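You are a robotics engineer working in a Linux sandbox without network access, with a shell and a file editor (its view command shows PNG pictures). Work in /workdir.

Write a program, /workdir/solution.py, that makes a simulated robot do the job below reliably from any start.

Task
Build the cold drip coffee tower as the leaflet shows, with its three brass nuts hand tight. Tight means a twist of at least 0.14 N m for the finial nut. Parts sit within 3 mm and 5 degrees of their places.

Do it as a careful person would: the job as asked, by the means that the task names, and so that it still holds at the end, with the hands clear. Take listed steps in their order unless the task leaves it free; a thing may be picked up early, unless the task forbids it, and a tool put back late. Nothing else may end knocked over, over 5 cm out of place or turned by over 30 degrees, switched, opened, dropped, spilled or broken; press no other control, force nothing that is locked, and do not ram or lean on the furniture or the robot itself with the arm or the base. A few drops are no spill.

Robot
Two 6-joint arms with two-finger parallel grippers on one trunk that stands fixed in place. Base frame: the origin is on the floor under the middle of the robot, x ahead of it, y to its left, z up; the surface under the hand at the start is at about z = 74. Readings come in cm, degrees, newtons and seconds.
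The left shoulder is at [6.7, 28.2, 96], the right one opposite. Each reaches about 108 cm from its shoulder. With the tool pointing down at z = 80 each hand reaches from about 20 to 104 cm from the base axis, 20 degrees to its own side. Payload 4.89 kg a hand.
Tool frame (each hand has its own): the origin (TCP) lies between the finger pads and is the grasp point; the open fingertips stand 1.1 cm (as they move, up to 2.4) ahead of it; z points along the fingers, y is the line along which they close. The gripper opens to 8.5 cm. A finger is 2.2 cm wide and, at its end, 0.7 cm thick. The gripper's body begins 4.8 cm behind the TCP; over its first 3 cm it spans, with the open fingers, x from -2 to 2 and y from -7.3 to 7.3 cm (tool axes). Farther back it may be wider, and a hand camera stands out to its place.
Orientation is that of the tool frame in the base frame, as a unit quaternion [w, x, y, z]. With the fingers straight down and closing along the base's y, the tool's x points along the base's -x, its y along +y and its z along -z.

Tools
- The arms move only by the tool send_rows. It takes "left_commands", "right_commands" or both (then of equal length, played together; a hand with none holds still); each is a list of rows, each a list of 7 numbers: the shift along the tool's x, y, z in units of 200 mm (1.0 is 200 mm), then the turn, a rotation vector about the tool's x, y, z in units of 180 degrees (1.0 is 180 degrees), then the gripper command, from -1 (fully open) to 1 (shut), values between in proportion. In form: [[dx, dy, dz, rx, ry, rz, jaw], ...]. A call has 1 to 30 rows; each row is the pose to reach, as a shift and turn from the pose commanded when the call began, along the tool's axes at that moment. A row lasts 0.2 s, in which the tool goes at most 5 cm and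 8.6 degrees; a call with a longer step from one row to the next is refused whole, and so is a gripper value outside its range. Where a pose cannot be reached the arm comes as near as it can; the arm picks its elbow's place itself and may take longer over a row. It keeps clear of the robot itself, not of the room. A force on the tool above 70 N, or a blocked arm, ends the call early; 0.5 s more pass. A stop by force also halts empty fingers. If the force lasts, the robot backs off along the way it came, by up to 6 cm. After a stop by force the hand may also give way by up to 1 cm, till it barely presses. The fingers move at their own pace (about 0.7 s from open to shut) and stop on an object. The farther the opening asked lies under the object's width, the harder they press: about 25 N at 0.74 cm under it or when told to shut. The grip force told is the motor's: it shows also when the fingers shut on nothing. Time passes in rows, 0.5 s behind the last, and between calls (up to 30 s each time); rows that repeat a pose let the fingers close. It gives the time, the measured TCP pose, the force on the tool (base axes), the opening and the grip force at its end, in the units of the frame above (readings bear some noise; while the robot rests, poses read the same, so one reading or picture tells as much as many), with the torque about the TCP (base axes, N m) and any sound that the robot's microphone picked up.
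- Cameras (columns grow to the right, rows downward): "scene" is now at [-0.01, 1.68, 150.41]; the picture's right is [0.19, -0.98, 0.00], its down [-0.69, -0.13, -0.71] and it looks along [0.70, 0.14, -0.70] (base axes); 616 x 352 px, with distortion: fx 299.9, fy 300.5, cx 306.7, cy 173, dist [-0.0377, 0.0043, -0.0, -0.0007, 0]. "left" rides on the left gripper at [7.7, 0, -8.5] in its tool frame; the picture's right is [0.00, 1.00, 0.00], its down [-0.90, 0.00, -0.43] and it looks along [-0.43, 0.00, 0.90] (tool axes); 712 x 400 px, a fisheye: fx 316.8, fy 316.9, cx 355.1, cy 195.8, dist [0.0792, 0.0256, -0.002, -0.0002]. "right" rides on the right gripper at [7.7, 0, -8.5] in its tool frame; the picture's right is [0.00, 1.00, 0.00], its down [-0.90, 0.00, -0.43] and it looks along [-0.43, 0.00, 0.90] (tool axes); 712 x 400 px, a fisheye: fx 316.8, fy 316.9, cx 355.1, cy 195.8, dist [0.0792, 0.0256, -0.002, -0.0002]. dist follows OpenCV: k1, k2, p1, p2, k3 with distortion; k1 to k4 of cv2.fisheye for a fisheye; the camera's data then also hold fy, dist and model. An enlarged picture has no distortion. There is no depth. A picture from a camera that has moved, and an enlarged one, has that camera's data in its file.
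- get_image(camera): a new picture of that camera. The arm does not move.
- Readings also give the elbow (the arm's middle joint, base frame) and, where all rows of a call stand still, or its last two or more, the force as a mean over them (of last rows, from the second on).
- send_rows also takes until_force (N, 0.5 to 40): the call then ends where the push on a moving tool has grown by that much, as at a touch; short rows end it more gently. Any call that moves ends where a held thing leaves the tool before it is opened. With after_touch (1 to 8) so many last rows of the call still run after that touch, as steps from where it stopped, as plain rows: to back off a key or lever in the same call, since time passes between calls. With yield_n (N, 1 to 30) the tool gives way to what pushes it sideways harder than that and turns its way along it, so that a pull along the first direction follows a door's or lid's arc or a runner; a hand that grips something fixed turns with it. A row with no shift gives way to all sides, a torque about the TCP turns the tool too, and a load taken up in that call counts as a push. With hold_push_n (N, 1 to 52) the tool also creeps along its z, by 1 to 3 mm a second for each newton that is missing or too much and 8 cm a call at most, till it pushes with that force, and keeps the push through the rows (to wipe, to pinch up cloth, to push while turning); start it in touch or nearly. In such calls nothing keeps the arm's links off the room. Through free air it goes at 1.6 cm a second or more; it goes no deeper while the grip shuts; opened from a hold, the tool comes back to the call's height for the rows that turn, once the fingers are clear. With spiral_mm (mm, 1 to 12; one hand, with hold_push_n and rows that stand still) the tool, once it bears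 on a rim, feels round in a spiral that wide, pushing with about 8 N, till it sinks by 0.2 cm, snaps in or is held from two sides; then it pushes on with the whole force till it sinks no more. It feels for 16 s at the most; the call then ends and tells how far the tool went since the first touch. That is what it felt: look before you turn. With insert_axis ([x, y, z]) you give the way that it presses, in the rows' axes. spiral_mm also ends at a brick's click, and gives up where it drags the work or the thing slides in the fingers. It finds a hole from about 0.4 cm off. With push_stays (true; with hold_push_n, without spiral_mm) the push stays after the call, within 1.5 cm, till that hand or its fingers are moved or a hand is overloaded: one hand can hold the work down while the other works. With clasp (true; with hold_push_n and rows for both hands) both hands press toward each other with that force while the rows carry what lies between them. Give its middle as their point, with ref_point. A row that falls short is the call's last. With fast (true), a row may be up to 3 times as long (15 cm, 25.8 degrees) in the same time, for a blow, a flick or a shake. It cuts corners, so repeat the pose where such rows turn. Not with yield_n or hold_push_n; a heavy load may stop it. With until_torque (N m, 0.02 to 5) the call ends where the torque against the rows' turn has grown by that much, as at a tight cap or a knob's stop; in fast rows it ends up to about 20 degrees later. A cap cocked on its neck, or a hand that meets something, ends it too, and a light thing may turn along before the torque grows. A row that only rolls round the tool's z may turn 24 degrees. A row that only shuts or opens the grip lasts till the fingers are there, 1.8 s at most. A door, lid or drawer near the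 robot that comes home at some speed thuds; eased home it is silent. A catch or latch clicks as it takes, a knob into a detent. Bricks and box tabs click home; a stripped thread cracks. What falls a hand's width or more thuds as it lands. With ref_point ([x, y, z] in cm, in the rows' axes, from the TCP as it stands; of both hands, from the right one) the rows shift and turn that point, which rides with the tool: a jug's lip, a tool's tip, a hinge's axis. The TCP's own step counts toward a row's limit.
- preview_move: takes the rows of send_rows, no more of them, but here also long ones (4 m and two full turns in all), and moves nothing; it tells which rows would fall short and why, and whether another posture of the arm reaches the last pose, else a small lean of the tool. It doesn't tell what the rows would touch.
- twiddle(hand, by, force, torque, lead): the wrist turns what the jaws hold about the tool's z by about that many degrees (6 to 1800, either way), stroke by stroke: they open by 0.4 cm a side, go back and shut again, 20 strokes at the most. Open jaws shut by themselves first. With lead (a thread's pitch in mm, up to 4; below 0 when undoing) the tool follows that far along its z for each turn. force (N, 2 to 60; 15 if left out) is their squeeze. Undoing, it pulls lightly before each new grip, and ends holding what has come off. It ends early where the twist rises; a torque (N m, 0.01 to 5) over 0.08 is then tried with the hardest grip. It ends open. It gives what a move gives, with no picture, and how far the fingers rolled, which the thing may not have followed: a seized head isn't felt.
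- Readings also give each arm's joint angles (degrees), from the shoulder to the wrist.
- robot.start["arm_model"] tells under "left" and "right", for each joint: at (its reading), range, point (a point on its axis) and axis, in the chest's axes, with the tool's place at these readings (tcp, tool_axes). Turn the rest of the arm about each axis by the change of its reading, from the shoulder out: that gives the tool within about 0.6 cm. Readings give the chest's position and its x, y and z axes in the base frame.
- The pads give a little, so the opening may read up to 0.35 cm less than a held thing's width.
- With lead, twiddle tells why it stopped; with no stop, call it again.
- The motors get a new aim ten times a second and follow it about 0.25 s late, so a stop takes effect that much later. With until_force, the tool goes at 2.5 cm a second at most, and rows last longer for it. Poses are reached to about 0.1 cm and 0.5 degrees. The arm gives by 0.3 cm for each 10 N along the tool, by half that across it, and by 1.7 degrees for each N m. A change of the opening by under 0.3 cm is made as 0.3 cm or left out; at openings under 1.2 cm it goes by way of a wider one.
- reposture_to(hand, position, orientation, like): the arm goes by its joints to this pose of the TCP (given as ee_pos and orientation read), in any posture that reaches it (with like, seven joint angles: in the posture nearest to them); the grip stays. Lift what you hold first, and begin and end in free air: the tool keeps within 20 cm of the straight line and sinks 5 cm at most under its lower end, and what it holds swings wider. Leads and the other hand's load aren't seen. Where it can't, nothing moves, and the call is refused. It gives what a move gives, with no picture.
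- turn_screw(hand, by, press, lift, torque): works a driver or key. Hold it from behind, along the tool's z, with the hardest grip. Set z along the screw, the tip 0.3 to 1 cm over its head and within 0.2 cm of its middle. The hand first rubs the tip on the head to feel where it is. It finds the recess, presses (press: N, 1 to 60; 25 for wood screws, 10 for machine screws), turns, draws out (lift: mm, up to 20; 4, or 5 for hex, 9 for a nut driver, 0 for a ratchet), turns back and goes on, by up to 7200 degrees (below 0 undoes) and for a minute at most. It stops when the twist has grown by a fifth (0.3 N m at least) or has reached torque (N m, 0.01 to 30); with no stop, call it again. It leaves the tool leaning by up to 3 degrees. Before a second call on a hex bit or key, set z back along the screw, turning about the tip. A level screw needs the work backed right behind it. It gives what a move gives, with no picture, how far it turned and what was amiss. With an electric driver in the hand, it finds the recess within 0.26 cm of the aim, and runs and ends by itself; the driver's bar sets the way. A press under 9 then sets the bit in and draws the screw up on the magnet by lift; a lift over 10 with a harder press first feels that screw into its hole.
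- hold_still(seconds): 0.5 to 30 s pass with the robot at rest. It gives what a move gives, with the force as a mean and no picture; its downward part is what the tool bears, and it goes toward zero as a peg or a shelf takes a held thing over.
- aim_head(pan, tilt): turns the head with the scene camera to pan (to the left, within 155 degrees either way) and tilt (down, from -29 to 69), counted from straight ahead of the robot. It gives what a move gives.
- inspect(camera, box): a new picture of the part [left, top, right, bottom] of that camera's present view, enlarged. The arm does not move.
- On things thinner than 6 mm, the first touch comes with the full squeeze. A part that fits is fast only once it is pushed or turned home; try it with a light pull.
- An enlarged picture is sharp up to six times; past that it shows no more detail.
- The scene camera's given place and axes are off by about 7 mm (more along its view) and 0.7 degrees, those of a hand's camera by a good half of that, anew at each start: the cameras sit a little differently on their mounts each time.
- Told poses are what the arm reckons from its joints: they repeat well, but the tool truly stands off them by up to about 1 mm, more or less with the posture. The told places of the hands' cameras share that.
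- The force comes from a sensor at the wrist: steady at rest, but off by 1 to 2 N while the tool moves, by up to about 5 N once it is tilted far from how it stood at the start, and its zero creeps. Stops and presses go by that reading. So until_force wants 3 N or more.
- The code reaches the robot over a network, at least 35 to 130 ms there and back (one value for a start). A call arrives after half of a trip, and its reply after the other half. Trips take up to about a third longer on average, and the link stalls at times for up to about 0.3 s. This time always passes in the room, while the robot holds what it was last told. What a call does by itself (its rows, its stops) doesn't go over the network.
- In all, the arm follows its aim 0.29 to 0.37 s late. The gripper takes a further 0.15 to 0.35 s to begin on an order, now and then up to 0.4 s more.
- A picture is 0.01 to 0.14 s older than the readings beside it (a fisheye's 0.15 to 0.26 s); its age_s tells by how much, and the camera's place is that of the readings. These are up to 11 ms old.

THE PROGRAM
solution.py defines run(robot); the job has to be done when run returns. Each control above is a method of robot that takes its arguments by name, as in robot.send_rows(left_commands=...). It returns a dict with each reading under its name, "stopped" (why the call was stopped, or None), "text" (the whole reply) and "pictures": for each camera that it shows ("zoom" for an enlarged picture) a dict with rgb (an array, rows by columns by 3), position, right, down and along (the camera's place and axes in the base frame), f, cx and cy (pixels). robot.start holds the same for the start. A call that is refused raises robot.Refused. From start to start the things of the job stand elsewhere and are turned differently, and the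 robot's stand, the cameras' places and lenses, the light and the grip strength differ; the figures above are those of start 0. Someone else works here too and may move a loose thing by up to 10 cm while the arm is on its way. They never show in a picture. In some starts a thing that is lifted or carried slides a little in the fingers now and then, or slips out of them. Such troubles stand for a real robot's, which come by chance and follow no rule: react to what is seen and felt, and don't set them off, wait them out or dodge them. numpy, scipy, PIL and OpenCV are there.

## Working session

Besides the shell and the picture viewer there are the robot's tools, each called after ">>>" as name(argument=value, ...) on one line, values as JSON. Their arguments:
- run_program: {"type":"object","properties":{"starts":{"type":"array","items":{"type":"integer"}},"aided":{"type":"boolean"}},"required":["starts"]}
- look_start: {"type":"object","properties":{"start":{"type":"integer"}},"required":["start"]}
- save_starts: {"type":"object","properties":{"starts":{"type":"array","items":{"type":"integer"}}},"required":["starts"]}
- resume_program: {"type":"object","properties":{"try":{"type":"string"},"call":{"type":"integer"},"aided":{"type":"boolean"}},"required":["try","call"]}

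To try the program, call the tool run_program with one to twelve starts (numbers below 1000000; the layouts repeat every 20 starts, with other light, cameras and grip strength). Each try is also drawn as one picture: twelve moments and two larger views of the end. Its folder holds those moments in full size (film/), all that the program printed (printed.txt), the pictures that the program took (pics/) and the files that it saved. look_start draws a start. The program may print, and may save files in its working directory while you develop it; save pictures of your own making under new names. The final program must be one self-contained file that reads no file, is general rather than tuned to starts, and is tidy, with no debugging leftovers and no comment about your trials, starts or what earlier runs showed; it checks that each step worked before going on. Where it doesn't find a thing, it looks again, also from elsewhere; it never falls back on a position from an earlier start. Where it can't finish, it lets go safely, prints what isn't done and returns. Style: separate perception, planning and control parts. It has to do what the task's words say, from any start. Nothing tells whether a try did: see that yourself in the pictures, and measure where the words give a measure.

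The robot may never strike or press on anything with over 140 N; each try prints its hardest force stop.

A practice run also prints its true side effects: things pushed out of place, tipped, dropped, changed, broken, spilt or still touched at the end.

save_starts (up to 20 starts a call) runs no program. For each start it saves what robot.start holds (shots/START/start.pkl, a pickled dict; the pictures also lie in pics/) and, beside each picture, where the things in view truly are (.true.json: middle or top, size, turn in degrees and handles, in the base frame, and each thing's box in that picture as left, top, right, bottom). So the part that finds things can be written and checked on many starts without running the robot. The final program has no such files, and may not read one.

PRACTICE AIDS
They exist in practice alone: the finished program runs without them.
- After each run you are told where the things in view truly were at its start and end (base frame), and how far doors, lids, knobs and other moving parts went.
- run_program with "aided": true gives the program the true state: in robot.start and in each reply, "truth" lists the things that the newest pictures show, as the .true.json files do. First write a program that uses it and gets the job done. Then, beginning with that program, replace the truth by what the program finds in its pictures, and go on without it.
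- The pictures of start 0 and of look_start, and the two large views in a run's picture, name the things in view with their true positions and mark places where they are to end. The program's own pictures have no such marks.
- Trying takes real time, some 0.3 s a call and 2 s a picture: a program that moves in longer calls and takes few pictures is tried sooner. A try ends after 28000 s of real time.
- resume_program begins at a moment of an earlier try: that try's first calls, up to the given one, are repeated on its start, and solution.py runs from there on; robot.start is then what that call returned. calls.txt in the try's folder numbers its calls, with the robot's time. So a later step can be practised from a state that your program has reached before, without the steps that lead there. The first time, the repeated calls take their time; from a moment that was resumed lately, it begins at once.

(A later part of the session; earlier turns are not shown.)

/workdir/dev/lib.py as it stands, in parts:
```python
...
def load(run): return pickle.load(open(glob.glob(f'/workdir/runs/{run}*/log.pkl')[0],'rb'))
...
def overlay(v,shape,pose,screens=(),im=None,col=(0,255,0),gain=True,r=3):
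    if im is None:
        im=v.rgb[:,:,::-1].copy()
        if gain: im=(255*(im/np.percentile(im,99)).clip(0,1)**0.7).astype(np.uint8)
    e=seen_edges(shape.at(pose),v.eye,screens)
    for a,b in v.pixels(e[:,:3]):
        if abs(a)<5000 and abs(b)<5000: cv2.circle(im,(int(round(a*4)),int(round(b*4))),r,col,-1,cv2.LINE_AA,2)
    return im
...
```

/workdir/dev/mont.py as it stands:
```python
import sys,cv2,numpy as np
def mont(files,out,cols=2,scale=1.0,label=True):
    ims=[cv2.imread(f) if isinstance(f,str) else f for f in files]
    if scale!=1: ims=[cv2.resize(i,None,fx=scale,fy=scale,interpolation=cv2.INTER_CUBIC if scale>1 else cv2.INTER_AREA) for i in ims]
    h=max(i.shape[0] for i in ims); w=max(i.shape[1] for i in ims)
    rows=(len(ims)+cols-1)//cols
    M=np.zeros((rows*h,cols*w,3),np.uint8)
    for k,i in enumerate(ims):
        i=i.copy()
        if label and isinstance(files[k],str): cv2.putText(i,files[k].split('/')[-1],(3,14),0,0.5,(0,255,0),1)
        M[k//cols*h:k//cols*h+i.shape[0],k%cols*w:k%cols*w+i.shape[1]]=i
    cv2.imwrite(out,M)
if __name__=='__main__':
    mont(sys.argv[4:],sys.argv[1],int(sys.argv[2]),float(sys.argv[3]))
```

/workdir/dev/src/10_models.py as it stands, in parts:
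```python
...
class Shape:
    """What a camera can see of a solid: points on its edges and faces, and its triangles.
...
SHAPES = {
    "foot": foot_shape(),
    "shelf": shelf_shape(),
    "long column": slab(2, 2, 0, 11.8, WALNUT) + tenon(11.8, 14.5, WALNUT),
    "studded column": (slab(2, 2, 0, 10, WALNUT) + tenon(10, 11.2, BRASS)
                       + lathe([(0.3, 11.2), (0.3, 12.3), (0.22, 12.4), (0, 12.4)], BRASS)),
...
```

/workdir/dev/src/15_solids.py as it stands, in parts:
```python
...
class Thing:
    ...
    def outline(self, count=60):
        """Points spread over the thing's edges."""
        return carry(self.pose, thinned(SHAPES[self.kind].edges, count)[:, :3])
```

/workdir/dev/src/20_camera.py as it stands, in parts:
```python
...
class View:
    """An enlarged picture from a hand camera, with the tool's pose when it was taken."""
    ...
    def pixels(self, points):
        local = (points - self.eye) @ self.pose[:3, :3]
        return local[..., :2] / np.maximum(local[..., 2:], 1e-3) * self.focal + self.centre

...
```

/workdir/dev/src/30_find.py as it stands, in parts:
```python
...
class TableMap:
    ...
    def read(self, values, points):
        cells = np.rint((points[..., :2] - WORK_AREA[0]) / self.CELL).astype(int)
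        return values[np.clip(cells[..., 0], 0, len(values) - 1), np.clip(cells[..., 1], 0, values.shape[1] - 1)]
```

```bash
cd /workdir; echo "--- 17"; awk '/FIT nut/{f=1} f' runs/015_start17/debug.txt | cut -c1-560 | head -40; echo "--- 11"; tail -22 runs/015_start11/debug.txt | cut -c1-170
```

```text
--- 17
[344 t=928 cpu=34] FIT nut right pitch 0 from [ 64.34 -31.82  74.  ] to [ 67.53  -4.9  100.22]
   see#347 nut at [ 64.37 -31.76  74.  ] moved [ 0.03  0.06 -0.  ] rot [ 0. -0.  0.] score 0.67
   feel#349 free off [-0.07 -0.   -0.  ] F [-0.9  0.5 -0.2] T [-0.06 -0.12  0.01]
   grip 1.20 -> 2.21 27N F [-1.2  0.7 -0.1]
   held#353 nut slip [-0.42 -0.02  0.41  0.03  1.44  0.01] score 0.63
   see#353 shelf at [71.09  0.26 99.  ] moved [ 0.02  0.01 -0.02] rot [-0.01 -0.01 -0.17] score 0.94
   feel#355 free off [-0.05 -0.01  0.01] F [-0.6  0.6 -0.4] T [-0.07 -0.09  0.02]
   settle 0.03
   feel#357 touch off [0.03 0.02 0.91] F [-0.1  0.7  1.3] T [0.03 0.   0.02]
time_s: 1016.9
left_ee_pos: [45.15, 50.05, 109.84]
left_orientation: [-0.001, 0.002, 1.0, -0.002]
left_contact_force: [0.1, -0.3, -1.0]
left_mean force: [0.3, -0.27, -0.91]
left_ft_torque: [0.07, 0.0, 0.01]
left_width: 4.16
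left_grasp_force: 0.0
left_joint angles: [-31.3, -15.5, 0.0, 109.7, 94.0, 89.8, -31.5]
left_elbow: [-3.4, 35.49, 137.0]
right_ee_pos: [67.13, -4.73, 103.57]
right_orientation: [0.014, -0.052, 0.99 [ 67.13  -4.73 103.57] [-1.1  0.3  0.4] [-0.03 -0.15  0.  ]
time_s: 1070.2
left_ee_pos: [45.15, 50.05, 109.84]
left_orientation: [-0.001, 0.002, 1.0, -0.002]
left_contact_force: [-0.1, -0.6, -0.9]
left_mean force: [0.23, -0.47, -0.94]
left_ft_torque: [0.1, -0.03, -0.01]
left_width: 4.16
left_grasp_force: 0.0
left_joint angles: [-31.3, -15.5, 0.0, 109.7, 94.0, 89.8, -31.5]
left_elbow: [-3.4, 35.49, 137.0]
right_ee_pos: [67.01, -4.74, 103.62]
right_orientation: [0.014, -0.051,  [ 67.01  -4.74 103.62] [-0.2  0.1  0. ] [-0.02 -0.03  0.03]
time_s: 1121.4
left_ee_pos: [45.15, 50.05, 109.84]
left_orientation: [-0.001, 0.002, 1.0, -0.002]
left_contact_force: [0.1, -0.5, -0.9]
left_mean force: [-0.21, -0.41, -0.76]
left_ft_torque: [0.1, -0.01, -0.01]
left_width: 4.16
--- 11
   see#89 long column at [ 86.89 -27.84  75.  ] moved [-0.03 -0.05 -0.  ] rot [-0.03  0.   -0.04] score 0.92
   feel#91 free off [ 0.03 -0.03  0.  ] F [ 1.5 -0.1  0.1] T [0.   0.23 0.  ]
   grip 1.00 -> 1.98 41N F [1.4 0.  0.5]
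   held#96 long column slip [ 0.28  0.02 -0.27 -0.03 -3.33  0.02] score 0.68
   see#96 foot at [75.32 10.86 73.91] moved [0.34 0.23 0.01] rot [ 0.  -0.   0.1] score 0.70
   feel#98 free off [ 0.02  0.02 -0.03] F [1.1 0.2 0.3] T [-0.04  0.15 -0.01]
   settle 0.04 0.04 0.03
   feel#102 touch off [-0.01 -0.02  1.11] F [ 1.1 -0.2  0.8] T [ 0.04  0.16 -0.01]
   feel#103 touch off [-0.   -0.02  1.11] F [ 1.  -0.4  0.8] T [ 0.02  0.15 -0.02]
   held#105 long column slip [ 0.53  0.03 -0.78 -0.01 -4.26  0.04] score 0.73
   see#105 foot at [75.31 10.86 73.93] moved [-0.01 -0.01  0.02] rot [ 0.   -0.    0.02] score 0.68
   feel#107 free off [0.01 0.06 0.  ] F [ 1.2  0.2 -0.2] T [-0.02  0.17  0.  ]
   settle 0.04 0.03
   feel#110 touch off [-0.05  0.01  1.61] F [ 1.2 -0.5  0.5] T [ 0.02  0.14 -0.01]
   feel#111 touch off [-0.01  0.01  1.6 ] F [ 0.5 -0.7  0.6] T [ 0.04  0.13 -0.01]
   held#113 long column slip [ 0.51  0.   -0.42  0.01 -4.59 -0.  ] score 0.60
   see#113 foot at [75.13 10.48 73.93] moved [-0.18 -0.38  0.01] rot [-0.   -0.   -0.01] score 0.72
   feel#115 free off [ 0.02 -0.04  0.06] F [0.9 0.2 1.6] T [-0.04  0.14 -0.01]
   settle 0.06 0.04 0.02
   feel#119 touch off [-0.05 -0.    2.74] F [1.5 0.3 0.6] T [ 0.    0.11 -0.01]
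   feel#120 touch off [-0.03  0.03  2.74] F [ 1.1 -0.1  1.1] T [ 0.    0.14 -0.01]
!! Not done: the long column doesn't go home
```

View /workdir/runs/015_start17/film.png

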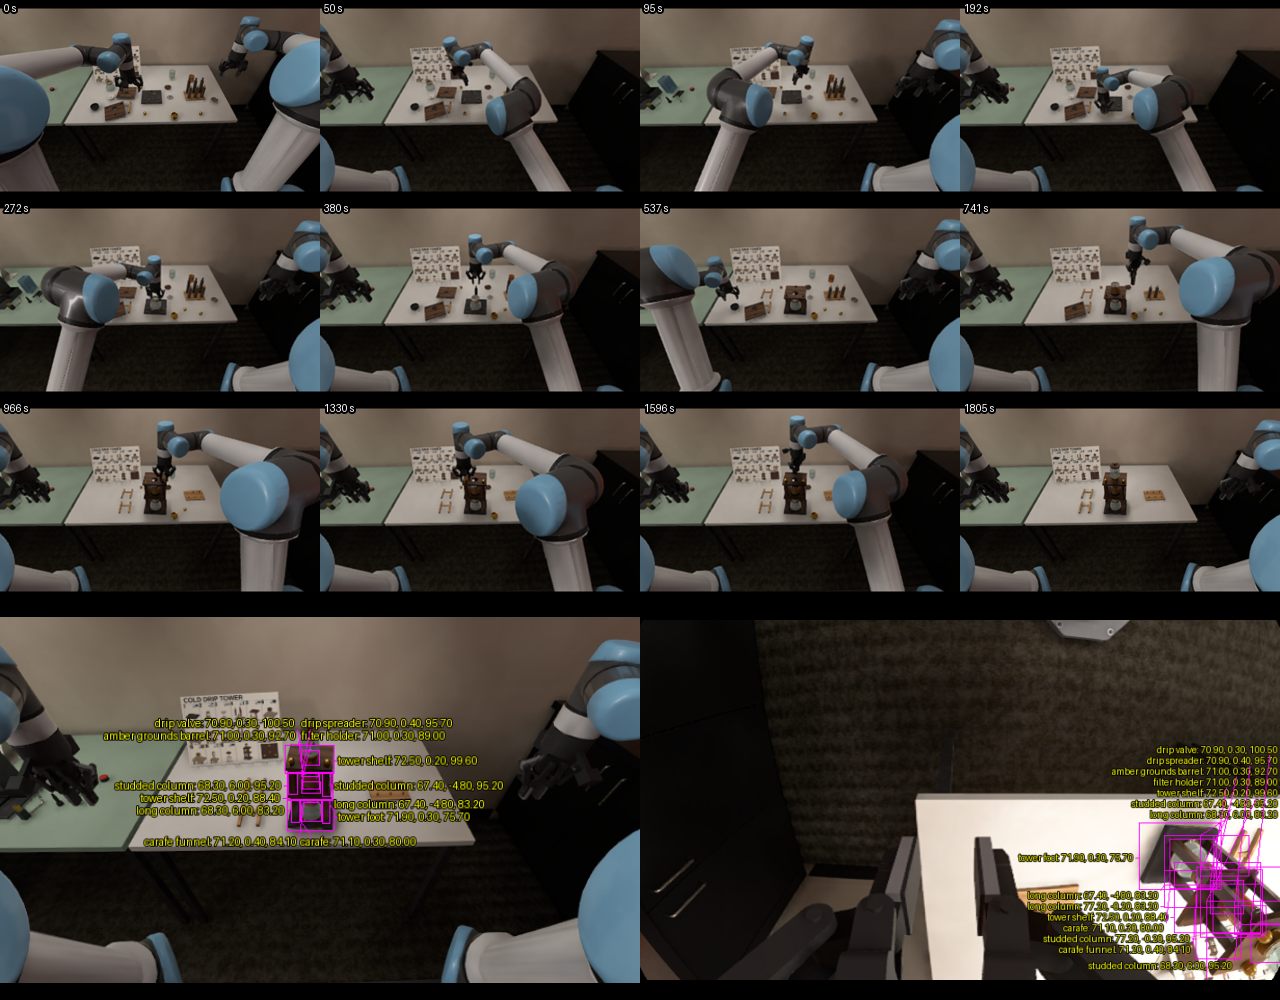

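```bash
cd /workdir && for s in 17 3; do echo "--- $s"; awk '/FIT nut/{f=1} f' runs/015_start$s/debug.txt | grep -v -E "^(left_|time_s|right_ee|right_contact)" | sed -E 's/^right_orientation: [^ ]+ [^ ]+ [^ ]* ?/ TW /' | cut -c1-150; done; grep -n twiddle runs/015_start17/calls.txt runs/015_start3/calls.txt | cut -c1-200
```

```text
--- 17
[344 t=928 cpu=34] FIT nut right pitch 0 from [ 64.34 -31.82  74.  ] to [ 67.53  -4.9  100.22]
   see#347 nut at [ 64.37 -31.76  74.  ] moved [ 0.03  0.06 -0.  ] rot [ 0. -0.  0.] score 0.67
   feel#349 free off [-0.07 -0.   -0.  ] F [-0.9  0.5 -0.2] T [-0.06 -0.12  0.01]
   grip 1.20 -> 2.21 27N F [-1.2  0.7 -0.1]
   held#353 nut slip [-0.42 -0.02  0.41  0.03  1.44  0.01] score 0.63
   see#353 shelf at [71.09  0.26 99.  ] moved [ 0.02  0.01 -0.02] rot [-0.01 -0.01 -0.17] score 0.94
   feel#355 free off [-0.05 -0.01  0.01] F [-0.6  0.6 -0.4] T [-0.07 -0.09  0.02]
   settle 0.03
   feel#357 touch off [0.03 0.02 0.91] F [-0.1  0.7  1.3] T [0.03 0.   0.02]
 TW [ 67.13  -4.73 103.57] [-1.1  0.3  0.4] [-0.03 -0.15  0.  ]
 TW [ 67.01  -4.74 103.62] [-0.2  0.1  0. ] [-0.02 -0.03  0.03]
 TW [ 67.    -4.73 103.63] [-0.8  0.9 -0.6] [-0.1  -0.13  0.  ]
   STOP 361 twiddle the twist at the wrist rose to the torque asked for
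 TW 66.96  -4.76 103.67] [-0.1  0.6  0.2] [-0.07  0.01  0.01]
   grip 3.10 -> 2.99 0N F [-0.3  0.8  0.5]
   see#364 nut at [ 67.41  -4.73 100.2 ] moved [-0.13  0.16  0.  ] rot [ 0. -0.  0.] score 0.54
[364 t=1140 cpu=35] FIT nut right pitch 0 from [ 68.72 -21.17  74.  ] to [ 68.4   5.9 100.2]
   see#366 nut at [ 68.74 -21.14  73.99] moved [ 0.02  0.03 -0.  ] rot [-0. -0. -0.] score 0.66
   feel#368 free off [ 0.05 -0.03  0.03] F [-0.4  0.4  0.1] T [-0.05 -0.06  0.02]
   grip 1.20 -> 2.16 25N F [-0.5  0.9  0.8]
   held#373 nut slip [-0.33 -0.01  0.49  0.03  2.47 -0.  ] score 0.61
   see#373 shelf at [71.1   0.33 98.99] moved [ 0.02  0.07 -0.01] rot [-0.02  0.01 -0.72] score 0.95
   feel#375 free off [-0.04 -0.   -0.02] F [-0.7  0.4  0.1] T [-0.04 -0.09  0.03]
   settle 0.05 0.01
   feel#378 touch off [-0.   -0.    0.89] F [-0.5  0.3  1.3] T [ 0.   -0.06  0.01]
 TW [ 67.96   6.07 103.53] [-0.8  0.6 -0.6] [-0.08 -0.11 -0.01]
 TW [ 67.98   6.09 103.45] [-1.   0.1 -1.1] [ 0.   -0.17  0.  ]
 TW  [ 67.83   6.03 103.37] [-0.1  0.8 -0.6] [-0.1  -0.05 -0.03]
   STOP 382 twiddle the twist at the wrist rose to the torque asked for
 TW 0.0 [ 67.84   6.01 103.4 ] [-0.6 -0.1 -0.2] [ 0.01 -0.1   0.  ]
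   grip 3.10 -> 3.29 0N F [-0.3 -0.3  0.2]
   see#385 nut at [ 68.39   6.   100.19] moved [-0.11 -0.   -0.  ] rot [-0. -0. -0.] score 0.53
[385 t=1348 cpu=36] PARK nut left pitch 30 from [94.9 12.7 74. ] to [ 71.2 -18.8  74. ]
   see#388 nut at [94.89 12.63 74.  ] moved [-0.01 -0.07  0.  ] rot [ 0. -0. -0.] score 0.54
   feel#390 free off [0.02 0.06 0.04] F [-0.5 -1.4 -0.8] T [ 0.18 -0.2   0.09]
   grip 1.20 -> 2.16 27N F [-0.2 -0.9 -0.7]
   held#396 nut slip [-0.13  0.07  0.28 -0.03 -0.43 -0.05] score 0.54
   feel#398 free off [ 0.12 -0.03 -0.03] F [ 0.2 -1.1 -1.8] T [ 0.12 -0.14  0.03]
   settle 0.10 0.07 0.08 0.02
   feel#403 touch off [-0.02 -0.01  0.58] F [ 0.7 -1.  -0.7] T [ 0.09 -0.08  0.  ]
   grip 3.10 -> 3.08 0N F [ 0.2 -0.9 -0.9]
   see#406 nut at [ 70.9  -18.75  74.  ] moved [-0.3   0.05 -0.  ] rot [-0. -0. -0.] score 0.42
[406 t=1404 cpu=36] FIT nut right pitch 0 from [ 70.9  -18.75  74.  ] to [ 77.33  -0.24 100.19]
   see#410 nut at [ 70.95 -18.72  74.  ] moved [ 0.04  0.03 -0.  ] rot [-0. -0.  0.] score 0.61
   feel#412 free off [ 0.03 -0.01 -0.01] F [-0.1  0.   0.5] T [ 0.02 -0.02  0.03]
   grip 1.20 -> 2.16 26N F [-0.2  0.   0.3]
   held#416 nut slip [-0.41  0.01  0.44  0.02  3.2  -0.01] score 0.63
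   see#416 shelf at [71.    0.39 99.  ] moved [-0.1   0.06  0.01] rot [-0.   -0.01  0.46] score 0.95
   feel#418 free off [-0.01  0.03 -0.05] F [ 0.3  0.6 -0.2] T [-0.08  0.02  0.01]
   settle 0.10 0.05 0.07 0.09
   feel#423 touch off [ 0.04 -0.06  1.46] F [-1.1  0.8  1.2] T [-0.12 -0.13  0.01]
 TW [ 77.03  -0.42 104.01] [-0.2  0.4 -0.5] [-0.06 -0.04  0.01]
 TW [ 77.01  -0.39 103.96] [-0.2  0.7  0.2] [-0.08 -0.04  0.01]
 TW [ 77.    -0.39 103.76] [-0.5  0.7  0.8] [-0.12 -0.07  0.01]
   STOP 427 twiddle the twist at the wrist rose to the torque asked for
 TW [ 77.01  -0.39 103.69] [-0.2  0.4  0.2] [-0.05 -0.02  0.  ]
   grip 3.10 -> 3.29 0N F [-0.2  0.4  0.9]
   see#430 nut at [ 77.25  -0.19 100.2 ] moved [ 0.02 -0.05  0.  ] rot [ 0. -0. -0.] score 0.54
[430 t=1634 cpu=37] FIT valve right pitch 0 from [ 62.2 -12.5  74. ] to [71.    0.39 98.8 ]
   see#432 valve at [ 62.16 -12.53  74.  ] moved [-0.04 -0.03  0.  ] rot [-0.    0.01 -0.  ] score 0.54
   feel#434 free off [-0.    0.01  0.03] F [-1.  -0.4 -0.1] T [ 0.05 -0.14  0.03]
   grip 3.50 -> 4.44 26N F [-0.8  0.2  0.4]
   held#439 valve slip [-0.08  0.03  0.07 -0.03  1.27 -0.  ] score 0.60
   see#439 shelf at [71.03  0.36 99.01] moved [ 0.03 -0.03  0.01] rot [ 0.   -0.   -0.12] score 0.92
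   feel#441 free off [ 0.03 -0.01 -0.02] F [-0.4  0.8 -1. ] T [-0.1  -0.06  0.02]
   settle 0.03
   feel#443 touch off [0.02 0.03 0.69] F [ 0.1 -0.1  0.8] T [ 0.04 -0.04  0.01]
   grip 5.40 -> 5.36 0N F [-0.4  0.2  0.7]
   see#446 valve at [71.01  0.36 98.81] moved [-0.02 -0.   -0.  ] rot [0.   0.01 0.  ] score 0.44
[446 t=1672 cpu=38] PARK water glass right pitch -52 from [108.1  -15.06  74.  ] to [ 68.8 -21.2  74. ]
   see#449 water glass at [108.11 -15.23  73.99] moved [ 0.01 -0.17 -0.01] rot [-0.    0.01 -0.  ] score 0.48
   feel#451 free off [-0.06  0.04  0.02] F [-0.8 -0.8 -1. ] T [ 0.06 -0.24  0.04]
   grip 4.90 -> 5.68 29N F [-1.  -0.6 -0.9]
   held#456 water glass slip [-0.2  -0.01  0.69 -0.   -1.13 -0.03] score 0.49
   feel#458 free off [-0.05 -0.08  0.03] F [0.1 0.4 3.4] T [-0.04 -0.4   0.16]
   settle 0.03
   feel#460 free off [ 0.02 -0.    0.1 ] F [-0.4  0.3  7. ] T [-0.05 -0.39  0.14]
   grip 6.80 -> 6.83 0N F [-0.4  0.   4.3]
   see#463 water glass at [ 68.87 -21.09  73.99] moved [ 0.07  0.11 -0.01] rot [ 0.01 -0.    0.  ] score 0.42
[463 t=1718 cpu=38] FIT water glass right pitch 0 from [ 68.87 -21.09  73.99] to [ 71.03   0.36 100.61]
   see#465 water glass at [ 68.97 -21.16  73.97] moved [ 0.11 -0.06 -0.02] rot [0.   0.01 0.  ] score 0.31
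   feel#467 free off [ 0.04 -0.01  0.03] F [-0.6  0.1  1. ] T [-0.02 -0.06  0.02]
   grip 4.90 -> 5.73 28N F [-0.2  0.1  1.2]
   held#471 water glass slip [-0.08  0.04  0.08 -0.03  0.57 -0.  ] score 0.56
   see#471 shelf at [71.    0.37 99.  ] moved [-0.04  0.   -0.01] rot [-0.   -0.   -0.08] score 0.91
   feel#473 free off [ 0.03  0.01 -0.03] F [-0.5  0.2 -0.6] T [-0.03 -0.05  0.02]
   settle 0.05 0.02
   feel#476 touch off [-0.   -0.    0.64] F [-0.9  0.2  0.7] T [-0.05 -0.17  0.02]
   grip 6.80 -> 6.83 0N F [-1.3 -0.1  0.3]
   see#479 water glass at [ 70.9    0.37 100.6 ] moved [-0.1  0.  -0. ] rot [-0.    0.01 -0.  ] score 0.44
[479 t=1759 cpu=39] FIT lid right pitch 15 from [ 94.76 -10.4   74.  ] to [ 71.     0.37 108.8 ]
   see#481 lid at [ 94.87 -10.37  74.05] moved [0.11 0.03 0.05] rot [ 0.   -0.01 -0.  ] score 0.94
   feel#483 free off [-0.   -0.01  0.03] F [-0.1 -0.2 -0.5] T [ 0.02 -0.05  0.03]
   grip 0.60 -> 1.61 27N F [-0.2  0.  -0.2]
   held#488 lid slip [ 0.05  0.04 -0.04 -0.   -0.95  0.01] score 0.87
   see#488 shelf at [70.98  0.34 99.01] moved [-0.01 -0.03  0.01] rot [ 0.01  0.   -0.01] score 0.94
   feel#490 free off [ 0.05 -0.03  0.03] F [-0.3  0.1  0. ] T [-0.03 -0.06  0.02]
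   settle 0.04 0.04
   feel#493 touch off [ 0.   -0.03  0.8 ] F [-1.2 -0.6  0.6] T [ 0.01 -0.14  0.02]
   grip 2.50 -> 2.48 0N F [-1.  -0.1  0.4]
   see#496 lid at [ 71.     0.31 108.85] moved [ 0.02 -0.03  0.04] rot [-0.01 -0.   -0.  ] score 0.95
--- 3
[341 t=895 cpu=34] FIT nut left pitch 0 from [84.7  29.04 74.  ] to [ 67.15   2.21 100.19]
   see#343 nut at [84.65 28.98 74.  ] moved [-0.05 -0.06  0.  ] rot [ 0. -0. -0.] score 0.64
   feel#345 free off [ 0.01  0.   -0.06] F [0.1 0.2 0.3] T [-0.04  0.03 -0.01]
   grip 1.20 -> 2.13 29N F [0.2 0.  0.2]
   held#350 nut slip [-0.42  0.03  0.46 -0.03  3.14 -0.01] score 0.63
   see#350 shelf at [73.01  0.02 98.97] moved [ 0.02  0.02 -0.02] rot [-0.    0.01 -0.12] score 0.93
   feel#352 free off [-0.01  0.02  0.04] F [-0.2 -0.2 -0.3] T [0.01 0.   0.  ]
   settle 0.04 0.05 0.07 0.05
   feel#357 touch off [ 0.02 -0.02  1.4 ] F [0.3 0.  0.6] T [-0.02  0.06  0.  ]
   STOP 358 twiddle the grip shut on nothing
 TW 0.001]
r [ 66.83   2.46 103.88] [ 0.3 -0.2  0.1] [ 0.01  0.07 -0.02]
   grip 3.10 -> 3.08 0N F [0.1 0.  0.2]
   see#361 nut at [ 67.02   1.92 100.17] moved [-0.15 -0.32  0.  ] rot [-0.  0. -0.] score 0.06
[361 t=971 cpu=35] PARK nut left pitch -38 from [98.64 -0.96 74.  ] to [85.6 14.8 74. ]
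   see#364 nut at [98.68 -1.1  74.  ] moved [ 0.04 -0.14 -0.  ] rot [ 0. -0. -0.] score 0.64
   feel#366 free off [ 0.01 -0.05  0.01] F [ 1.9 -0.6  1.1] T [ 0.15  0.29 -0.13]
   grip 1.20 -> 2.19 31N F [ 2.2 -0.1  1.1]
   held#371 nut slip [-0.06 -0.01  0.02  0.01 -1.2   0.  ] score 0.32
   feel#373 free off [0.01 0.01 0.04] F [ 3.2  1.  -0.3] T [-0.09  0.37 -0.27]
   settle 0.01
   feel#375 touch off [ 0.03 -0.01  0.66] F [3.1 1.3 1.3] T [-0.08  0.33 -0.26]
   grip 3.10 -> 3.13 0N F [3.5 1.2 0.8]
   see#378 nut at [85.64 14.8  74.  ] moved [ 0.04  0.   -0.  ] rot [0. 0. 0.] score 0.62
[378 t=1010 cpu=35] FIT nut left pitch 0 from [85.64 14.8  74.  ] to [ 77.86   3.97 100.17]
   see#380 nut at [85.67 14.82 74.  ] moved [ 0.03  0.01 -0.  ] rot [-0.  0. -0.] score 0.60
   feel#382 free off [-0.03 -0.05  0.04] F [ 0.4 -0.1  0. ] T [-0.02  0.08 -0.01]
   grip 1.20 -> 2.16 30N F [0.3 0.1 0.2]
   held#386 nut slip [-0.52  0.03  0.59 -0.04  3.11 -0.02] score 0.63
   see#386 shelf at [73.03  0.04 98.98] moved [0.02 0.02 0.01] rot [-0.01  0.   -0.02] score 0.88
   feel#388 free off [-0.01 -0.03 -0.01] F [ 0.2 -0.4 -0.3] T [ 0.04  0.05 -0.01]
   settle 0.02
   feel#390 touch off [0.04 0.07 1.39] F [ 0.  -0.1  0.9] T [ 0.    0.01 -0.02]
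   STOP 391 twiddle the grip shut on nothing
 TW 0. [ 77.48   4.42 103.91] [ 0.1  0.  -0.1] [-0.01  0.03 -0.02]
   grip 3.10 -> 3.08 0N F [ 0.2 -0.3 -0.2]
   see#394 nut at [ 77.77   3.92 100.18] moved [-0.11 -0.07  0.  ] rot [-0. -0.  0.] score 0.09
[394 t=1066 cpu=36] PARK nut left pitch -38 from [102.1    3.56  74.  ] to [85.6 14.8 74. ]
   see#397 nut at [102.25   3.48  74.  ] moved [ 0.15 -0.08 -0.  ] rot [ 0. -0.  0.] score 0.68
   feel#399 free off [-0.04 -0.05  0.01] F [ 0.2 -0.5  0.3] T [0.05 0.09 0.  ]
   grip 1.20 -> 2.19 31N F [ 0.4 -0.7  0.7]
   held#403 nut slip [ 0.05 -0.01 -0.04  0.01 -1.76 -0.  ] score 0.66
   feel#405 free off [-0.02 -0.    0.01] F [3.7 1.4 0.3] T [-0.09  0.39 -0.28]
   settle 0.03
   feel#407 touch off [ 0.04 -0.01  0.77] F [2.9 0.8 0.5] T [-0.04  0.32 -0.25]
   grip 3.10 -> 3.08 0N F [3.1 1.2 0.1]
   see#410 nut at [85.66 14.79 74.  ] moved [ 0.06 -0.01 -0.  ] rot [0. 0. 0.] score 0.62
[410 t=1104 cpu=36] FIT nut left pitch 0 from [85.66 14.79 74.  ] to [ 74.03  -6.13 100.18]
   see#412 nut at [85.69 14.81 74.  ] moved [ 0.03  0.01 -0.  ] rot [-0.  0.  0.] score 0.60
   feel#414 free off [0.04 0.07 0.03] F [-0.1 -0.4  0. ] T [ 0.03  0.   -0.01]
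   grip 1.20 -> 2.19 32N F [ 0.5 -0.4  0.4]
   held#419 nut slip [-0.46  0.01  0.58 -0.04  3.58  0.  ] score 0.61
   see#419 shelf at [73.09  0.   98.98] moved [ 0.06 -0.04  0.  ] rot [-0.    0.    0.19] score 0.93
   feel#421 free off [ 0.08 -0.02  0.01] F [-0.2 -0.1 -0.3] T [-0.01 -0.01 -0.02]
   settle 0.05 0.07 0.09 0.04
   feel#426 touch off [0.03 0.02 1.37] F [-0.3  0.1  0.3] T [ 0.01 -0.04  0.  ]
   STOP 427 twiddle the grip shut on nothing
 TW 0.001]
rig [ 73.71  -5.7  104.75] [ 0.4 -0.3  0.6] [0.   0.05 0.  ]
   grip 3.10 -> 3.08 0N F [ 0.1 -0.7  0.2]
   see#430 nut at [ 73.74  -6.25 100.18] moved [-0.37 -0.09  0.  ] rot [0. 0. 0.] score 0.15
[430 t=1168 cpu=37] FIT valve right pitch 0 from [ 67.6  -12.96  74.  ] to [73.09  0.   98.78]
   see#433 valve at [ 67.72 -13.05  74.  ] moved [ 0.12 -0.09  0.  ] rot [-0.    0.01  0.  ] score 0.53
   feel#435 free off [ 0.02 -0.03 -0.04] F [ 0.4 -0.2  0.2] T [0.02 0.06 0.03]
   grip 3.50 -> 4.43 32N F [0.2 0.2 0.2]
   held#440 valve slip [-0.11  0.03  0.08 -0.02 -0.22 -0.01] score 0.65
   see#440 shelf at [72.95  0.11 98.99] moved [-0.15  0.11  0.01] rot [0.01 0.   0.08] score 0.88
   feel#442 free off [-0.02 -0.01  0.02] F [ 0.3 -0.1 -1. ] T [0.   0.04 0.01]
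   settle 0.09 0.02
   feel#445 touch off [0.03 0.05 0.59] F [-0.2 -0.3  0.2] T [ 0.03 -0.06  0.03]
   grip 5.40 -> 5.40 0N F [-0.6 -0.2  0. ]
   see#448 valve at [72.91  0.11 98.78] moved [-0.04 -0.   -0.  ] rot [-0.  0.  0.] score 0.45
[448 t=1218 cpu=38] FIT water glass right pitch 30 from [100.  -12.2  74. ] to [ 72.95   0.11 100.59]
   see#450 water glass at [100.12 -12.29  73.98] moved [ 0.12 -0.09 -0.02] rot [-0.01  0.01 -0.  ] score 0.56
   feel#452 free off [-0.01 -0.    0.03] F [-0.9  0.2  0. ] T [-0.03 -0.1   0.03]
   grip 4.90 -> 5.81 30N F [-1.2  0.6  0.2]
   held#456 water glass slip [-0.02  0.02  0.14  0.02  0.3  -0.08] score 0.58
   see#456 shelf at [72.97  0.09 98.99] moved [ 0.02 -0.02 -0.  ] rot [-0.01 -0.    0.09] score 0.94
   feel#458 free off [ 0.01 -0.02 -0.05] F [-0.4  0.4 -1.2] T [-0.04 -0.05  0.02]
   settle 0.08 0.03
   feel#461 touch off [-0.02 -0.02  0.64] F [-0.2  0.2  0. ] T [ 0.08 -0.13  0.05]
   grip 6.80 -> 6.83 0N F [-0.7 -0.2 -0.2]
   see#464 water glass at [ 72.9    0.06 100.57] moved [-0.07 -0.03 -0.02] rot [-0.    0.01  0.  ] score 0.31
[464 t=1258 cpu=38] FIT lid right pitch 15 from [ 88.9 -17.6  74. ] to [ 72.97   0.09 108.79]
   see#466 lid at [ 89.01 -17.66  74.04] moved [ 0.11 -0.06  0.04] rot [ 0.01 -0.01 -0.  ] score 0.88
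   feel#468 free off [ 0.01 -0.02  0.1 ] F [-0.6  0.1 -0.5] T [-0.02 -0.12  0.03]
   grip 0.60 -> 1.57 27N F [-0.4  0.2  0.6]
   held#473 lid slip [-0.02  0.05  0.06 -0.17  0.24  0.15] score 0.95
   see#473 shelf at [72.95  0.11 98.99] moved [-0.01  0.02  0.01] rot [ 0.01 -0.    0.01] score 0.96
   feel#475 free off [ 0.   -0.07  0.08] F [-0.3 -0.2 -1. ] T [ 0.03 -0.06  0.04]
   settle 0.01
   feel#477 touch off [-0.01  0.03  0.81] F [ 0.3 -0.2 -0.1] T [ 0.06 -0.03  0.06]
   grip 2.50 -> 2.57 0N F [ 0.2 -0.2 -0.8]
   see#480 lid at [ 72.98   0.16 108.82] moved [0.03 0.06 0.03] rot [ 0.   -0.01 -0.  ] score 0.58
runs/015_start17/calls.txt:358:358 1016.9 s twiddle
runs/015_start17/calls.txt:359:359 1070.2 s twiddle
runs/015_start17/calls.txt:360:360 1121.4 s twiddle
runs/015_start17/calls.txt:361:361 1135.6 s twiddle
runs/015_start17/calls.txt:379:379 1227.5 s twiddle
runs/015_start17/calls.txt:380:380 1278.6 s twiddle
runs/015_start17/calls.txt:381:381 1330.3 s twiddle
runs/015_start17/calls.txt:382:382 1343.7 s twiddle
runs/015_start17/calls.txt:424:424 1493.2 s twiddle
runs/015_start17/calls.txt:425:425 1543.9 s twiddle
runs/015_start17/calls.txt:426:426 1596.0 s twiddle
runs/015_start17/calls.txt:427:427 1629.9 s twiddle
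runs/015_start3/calls.txt:358:358 966.4 s twiddle
runs/015_start3/calls.txt:391:391 1061.7 s twiddle
runs/015_start3/calls.txt:427:427 1163.9 s twiddle
```

```bash
cd /workdir && cat >> dev/lib.py <<'E'
class Run:
    def __init__(s,run,start):
        s.dir=f'/workdir/runs/{run:03d}_start{start}'; s.log=pickle.load(open(s.dir+'/log.pkl','rb'))
        s.meta={e['n']:e for e in s.log if e['what']=='view'}
    def view(s,n):
        e=s.meta[n]; f=f'{s.dir}/pics/{n+1:03d}_zoom'; p=json.load(open(f+'.json')); p['rgb']=cv2.imread(f+'.png')[:,:,::-1].copy()
        assert np.allclose(p['position'],e['told'][:3,3],atol=0.02)
        v=View(p,e['tool'],e['width'],e['mount']); v.rgb=p['rgb']; v.hand=e['hand']; v.n=n; v.truth=e.get('truth'); return v
    def fits(s,what,kind=None): return [e for e in s.log if e['what']==what and kind in (None,e.get('kind'))]
def crop(im,v,pts,size=400,pad=1.25):
    p=v.pixels(pts); c=(p.min(0)+p.max(0))/2; h=(p.max(0)-p.min(0)).max()/2*pad; k=size/(2*h)
    return cv2.warpAffine(im,np.array([[k,0,size/2-k*c[0]],[0,k,size/2-k*c[1]]]),(size,size),flags=cv2.INTER_CUBIC)
def plain(v): return overlay(v,Shape(),np.eye(4)) if False else (255*(v.rgb[:,:,::-1]/np.percentile(v.rgb,99)).clip(0,1)**0.7).astype(np.uint8)
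E
cat > /tmp/t.py <<'E'
exec(open('/workdir/dev/lib.py').read())
ims=[]
for s,n in ((17,353),(3,350),(11,96),(11,113)):
    r=Run(15,s); v=r.view(n); e=[e for e in r.fits('held') if e['n']==n][0]
    im=overlay(v,SHAPES[e['kind']],e['prior'],col=(0,0,255),r=2); im=overlay(v,SHAPES[e['kind']],e['pose'],im=im,r=2)
    pts=Thing(e['kind'],e['prior']).outline(300)
    if s==11:
        f=[f for f in r.fits('standing') if f['n']==n][0]; im=overlay(v,SHAPES['foot'],f['pose'],im=im,col=(255,255,0),r=2); ims.append(cv2.resize(im,(640,640)))
    else: ims.append(crop(im,v,pts,640,2.0))
mont(ims,'/tmp/o.png',2)
E
python /tmp/t.py
```

```text
Traceback (most recent call last):
  File "/tmp/t.py", line 4, in <module>
    r=Run(15,s); v=r.view(n); e=[e for e in r.fits('held') if e['n']==n][0]
                   ~~~~~~^^^
  File "<string>", line 42, in view
FileNotFoundError: [Errno 2] No such file or directory: '/workdir/runs/015_start17/pics/354_zoom.json'
```

View /tmp/o.png

```text
The path /tmp/o.png does not exist. Please provide a valid path.
```

```bash
cd /workdir && ls runs/015_start17/pics | grep png | tr '\n' ' '; echo; grep inspect runs/015_start17/calls.txt | cut -d' ' -f1 | tr '\n' ' '
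```

```text
000_left.png 000_right.png 000_scene.png 004_zoom.png 008_zoom.png 010_zoom.png 015_zoom.png 017_zoom.png 021_zoom.png 024_zoom.png 028_zoom.png 031_zoom.png 033_zoom.png 037_zoom.png 042_zoom.png 046_zoom.png 049_zoom.png 051_zoom.png 055_zoom.png 059_zoom.png 068_zoom.png 072_zoom.png 076_zoom.png 083_zoom.png 094_zoom.png 096_zoom.png 104_zoom.png 108_zoom.png 116_zoom.png 128_zoom.png 130_zoom.png 137_zoom.png 146_zoom.png 149_zoom.png 158_zoom.png 169_zoom.png 171_zoom.png 179_zoom.png 189_zoom.png 191_zoom.png 199_zoom.png 210_zoom.png 213_zoom.png 215_zoom.png 222_zoom.png 229_zoom.png 232_zoom.png 239_zoom.png 250_zoom.png 253_zoom.png 261_zoom.png 272_zoom.png 274_zoom.png 281_zoom.png 290_zoom.png 292_zoom.png 299_zoom.png 310_zoom.png 312_zoom.png 320_zoom.png 328_zoom.png 331_zoom.png 339_zoom.png 349_zoom.png 352_zoom.png 358_zoom.png 368_zoom.png 372_zoom.png 375_zoom.png 382_zoom.png 392_zoom.png 395_zoom.png 401_zoom.png 415_zoom.png 417_zoom.png 424_zoom.png 438_zoom.png 441_zoom.png 449_zoom.png 460_zoom.png 464_zoom.png 470_zoom.png 486_zoom.png 488_zoom.png 495_zoom.png 502_zoom.png 506_zoom.png 513_zoom.png 520_zoom.png 522_zoom.png 528_zoom.png 536_zoom.png 538_zoom.png 546_zoom.png 554_zoom.png 
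3 6 8 11 13 16 18 21 23 25 28 31 34 36 38 41 44 51 54 57 63 72 74 81 84 91 101 103 109 117 120 127 137 139 146 155 157 164 174 177 179 185 192 194 201 211 214 221 231 233 240 248 250 257 267 269 276 284 287 294 304 306 312 322 325 328 335 344 347 353 364 366 373 385 388 396 406 410 416 430 432 439 446 449 456 463 465 471 479 481 488 496 
```

```bash
cd /workdir && python - <<'E'
s=open('dev/lib.py').read()
s=s.replace("""        s.meta={e['n']:e for e in s.log if e['what']=='view'}
""","""        s.meta={e['n']:e for e in s.log if e['what']=='view'}
        s.files=dict(zip(s.meta,sorted((f[:-4] for f in glob.glob(s.dir+'/pics/*_zoom.png')),key=lambda f:int(f.split('/')[-1].split('_')[0]))))
""").replace("f=f'{s.dir}/pics/{n+1:03d}_zoom';","f=s.files[n];")
open('dev/lib.py','w').write(s)
E
python /tmp/t.py
```

```text
(no output)
```

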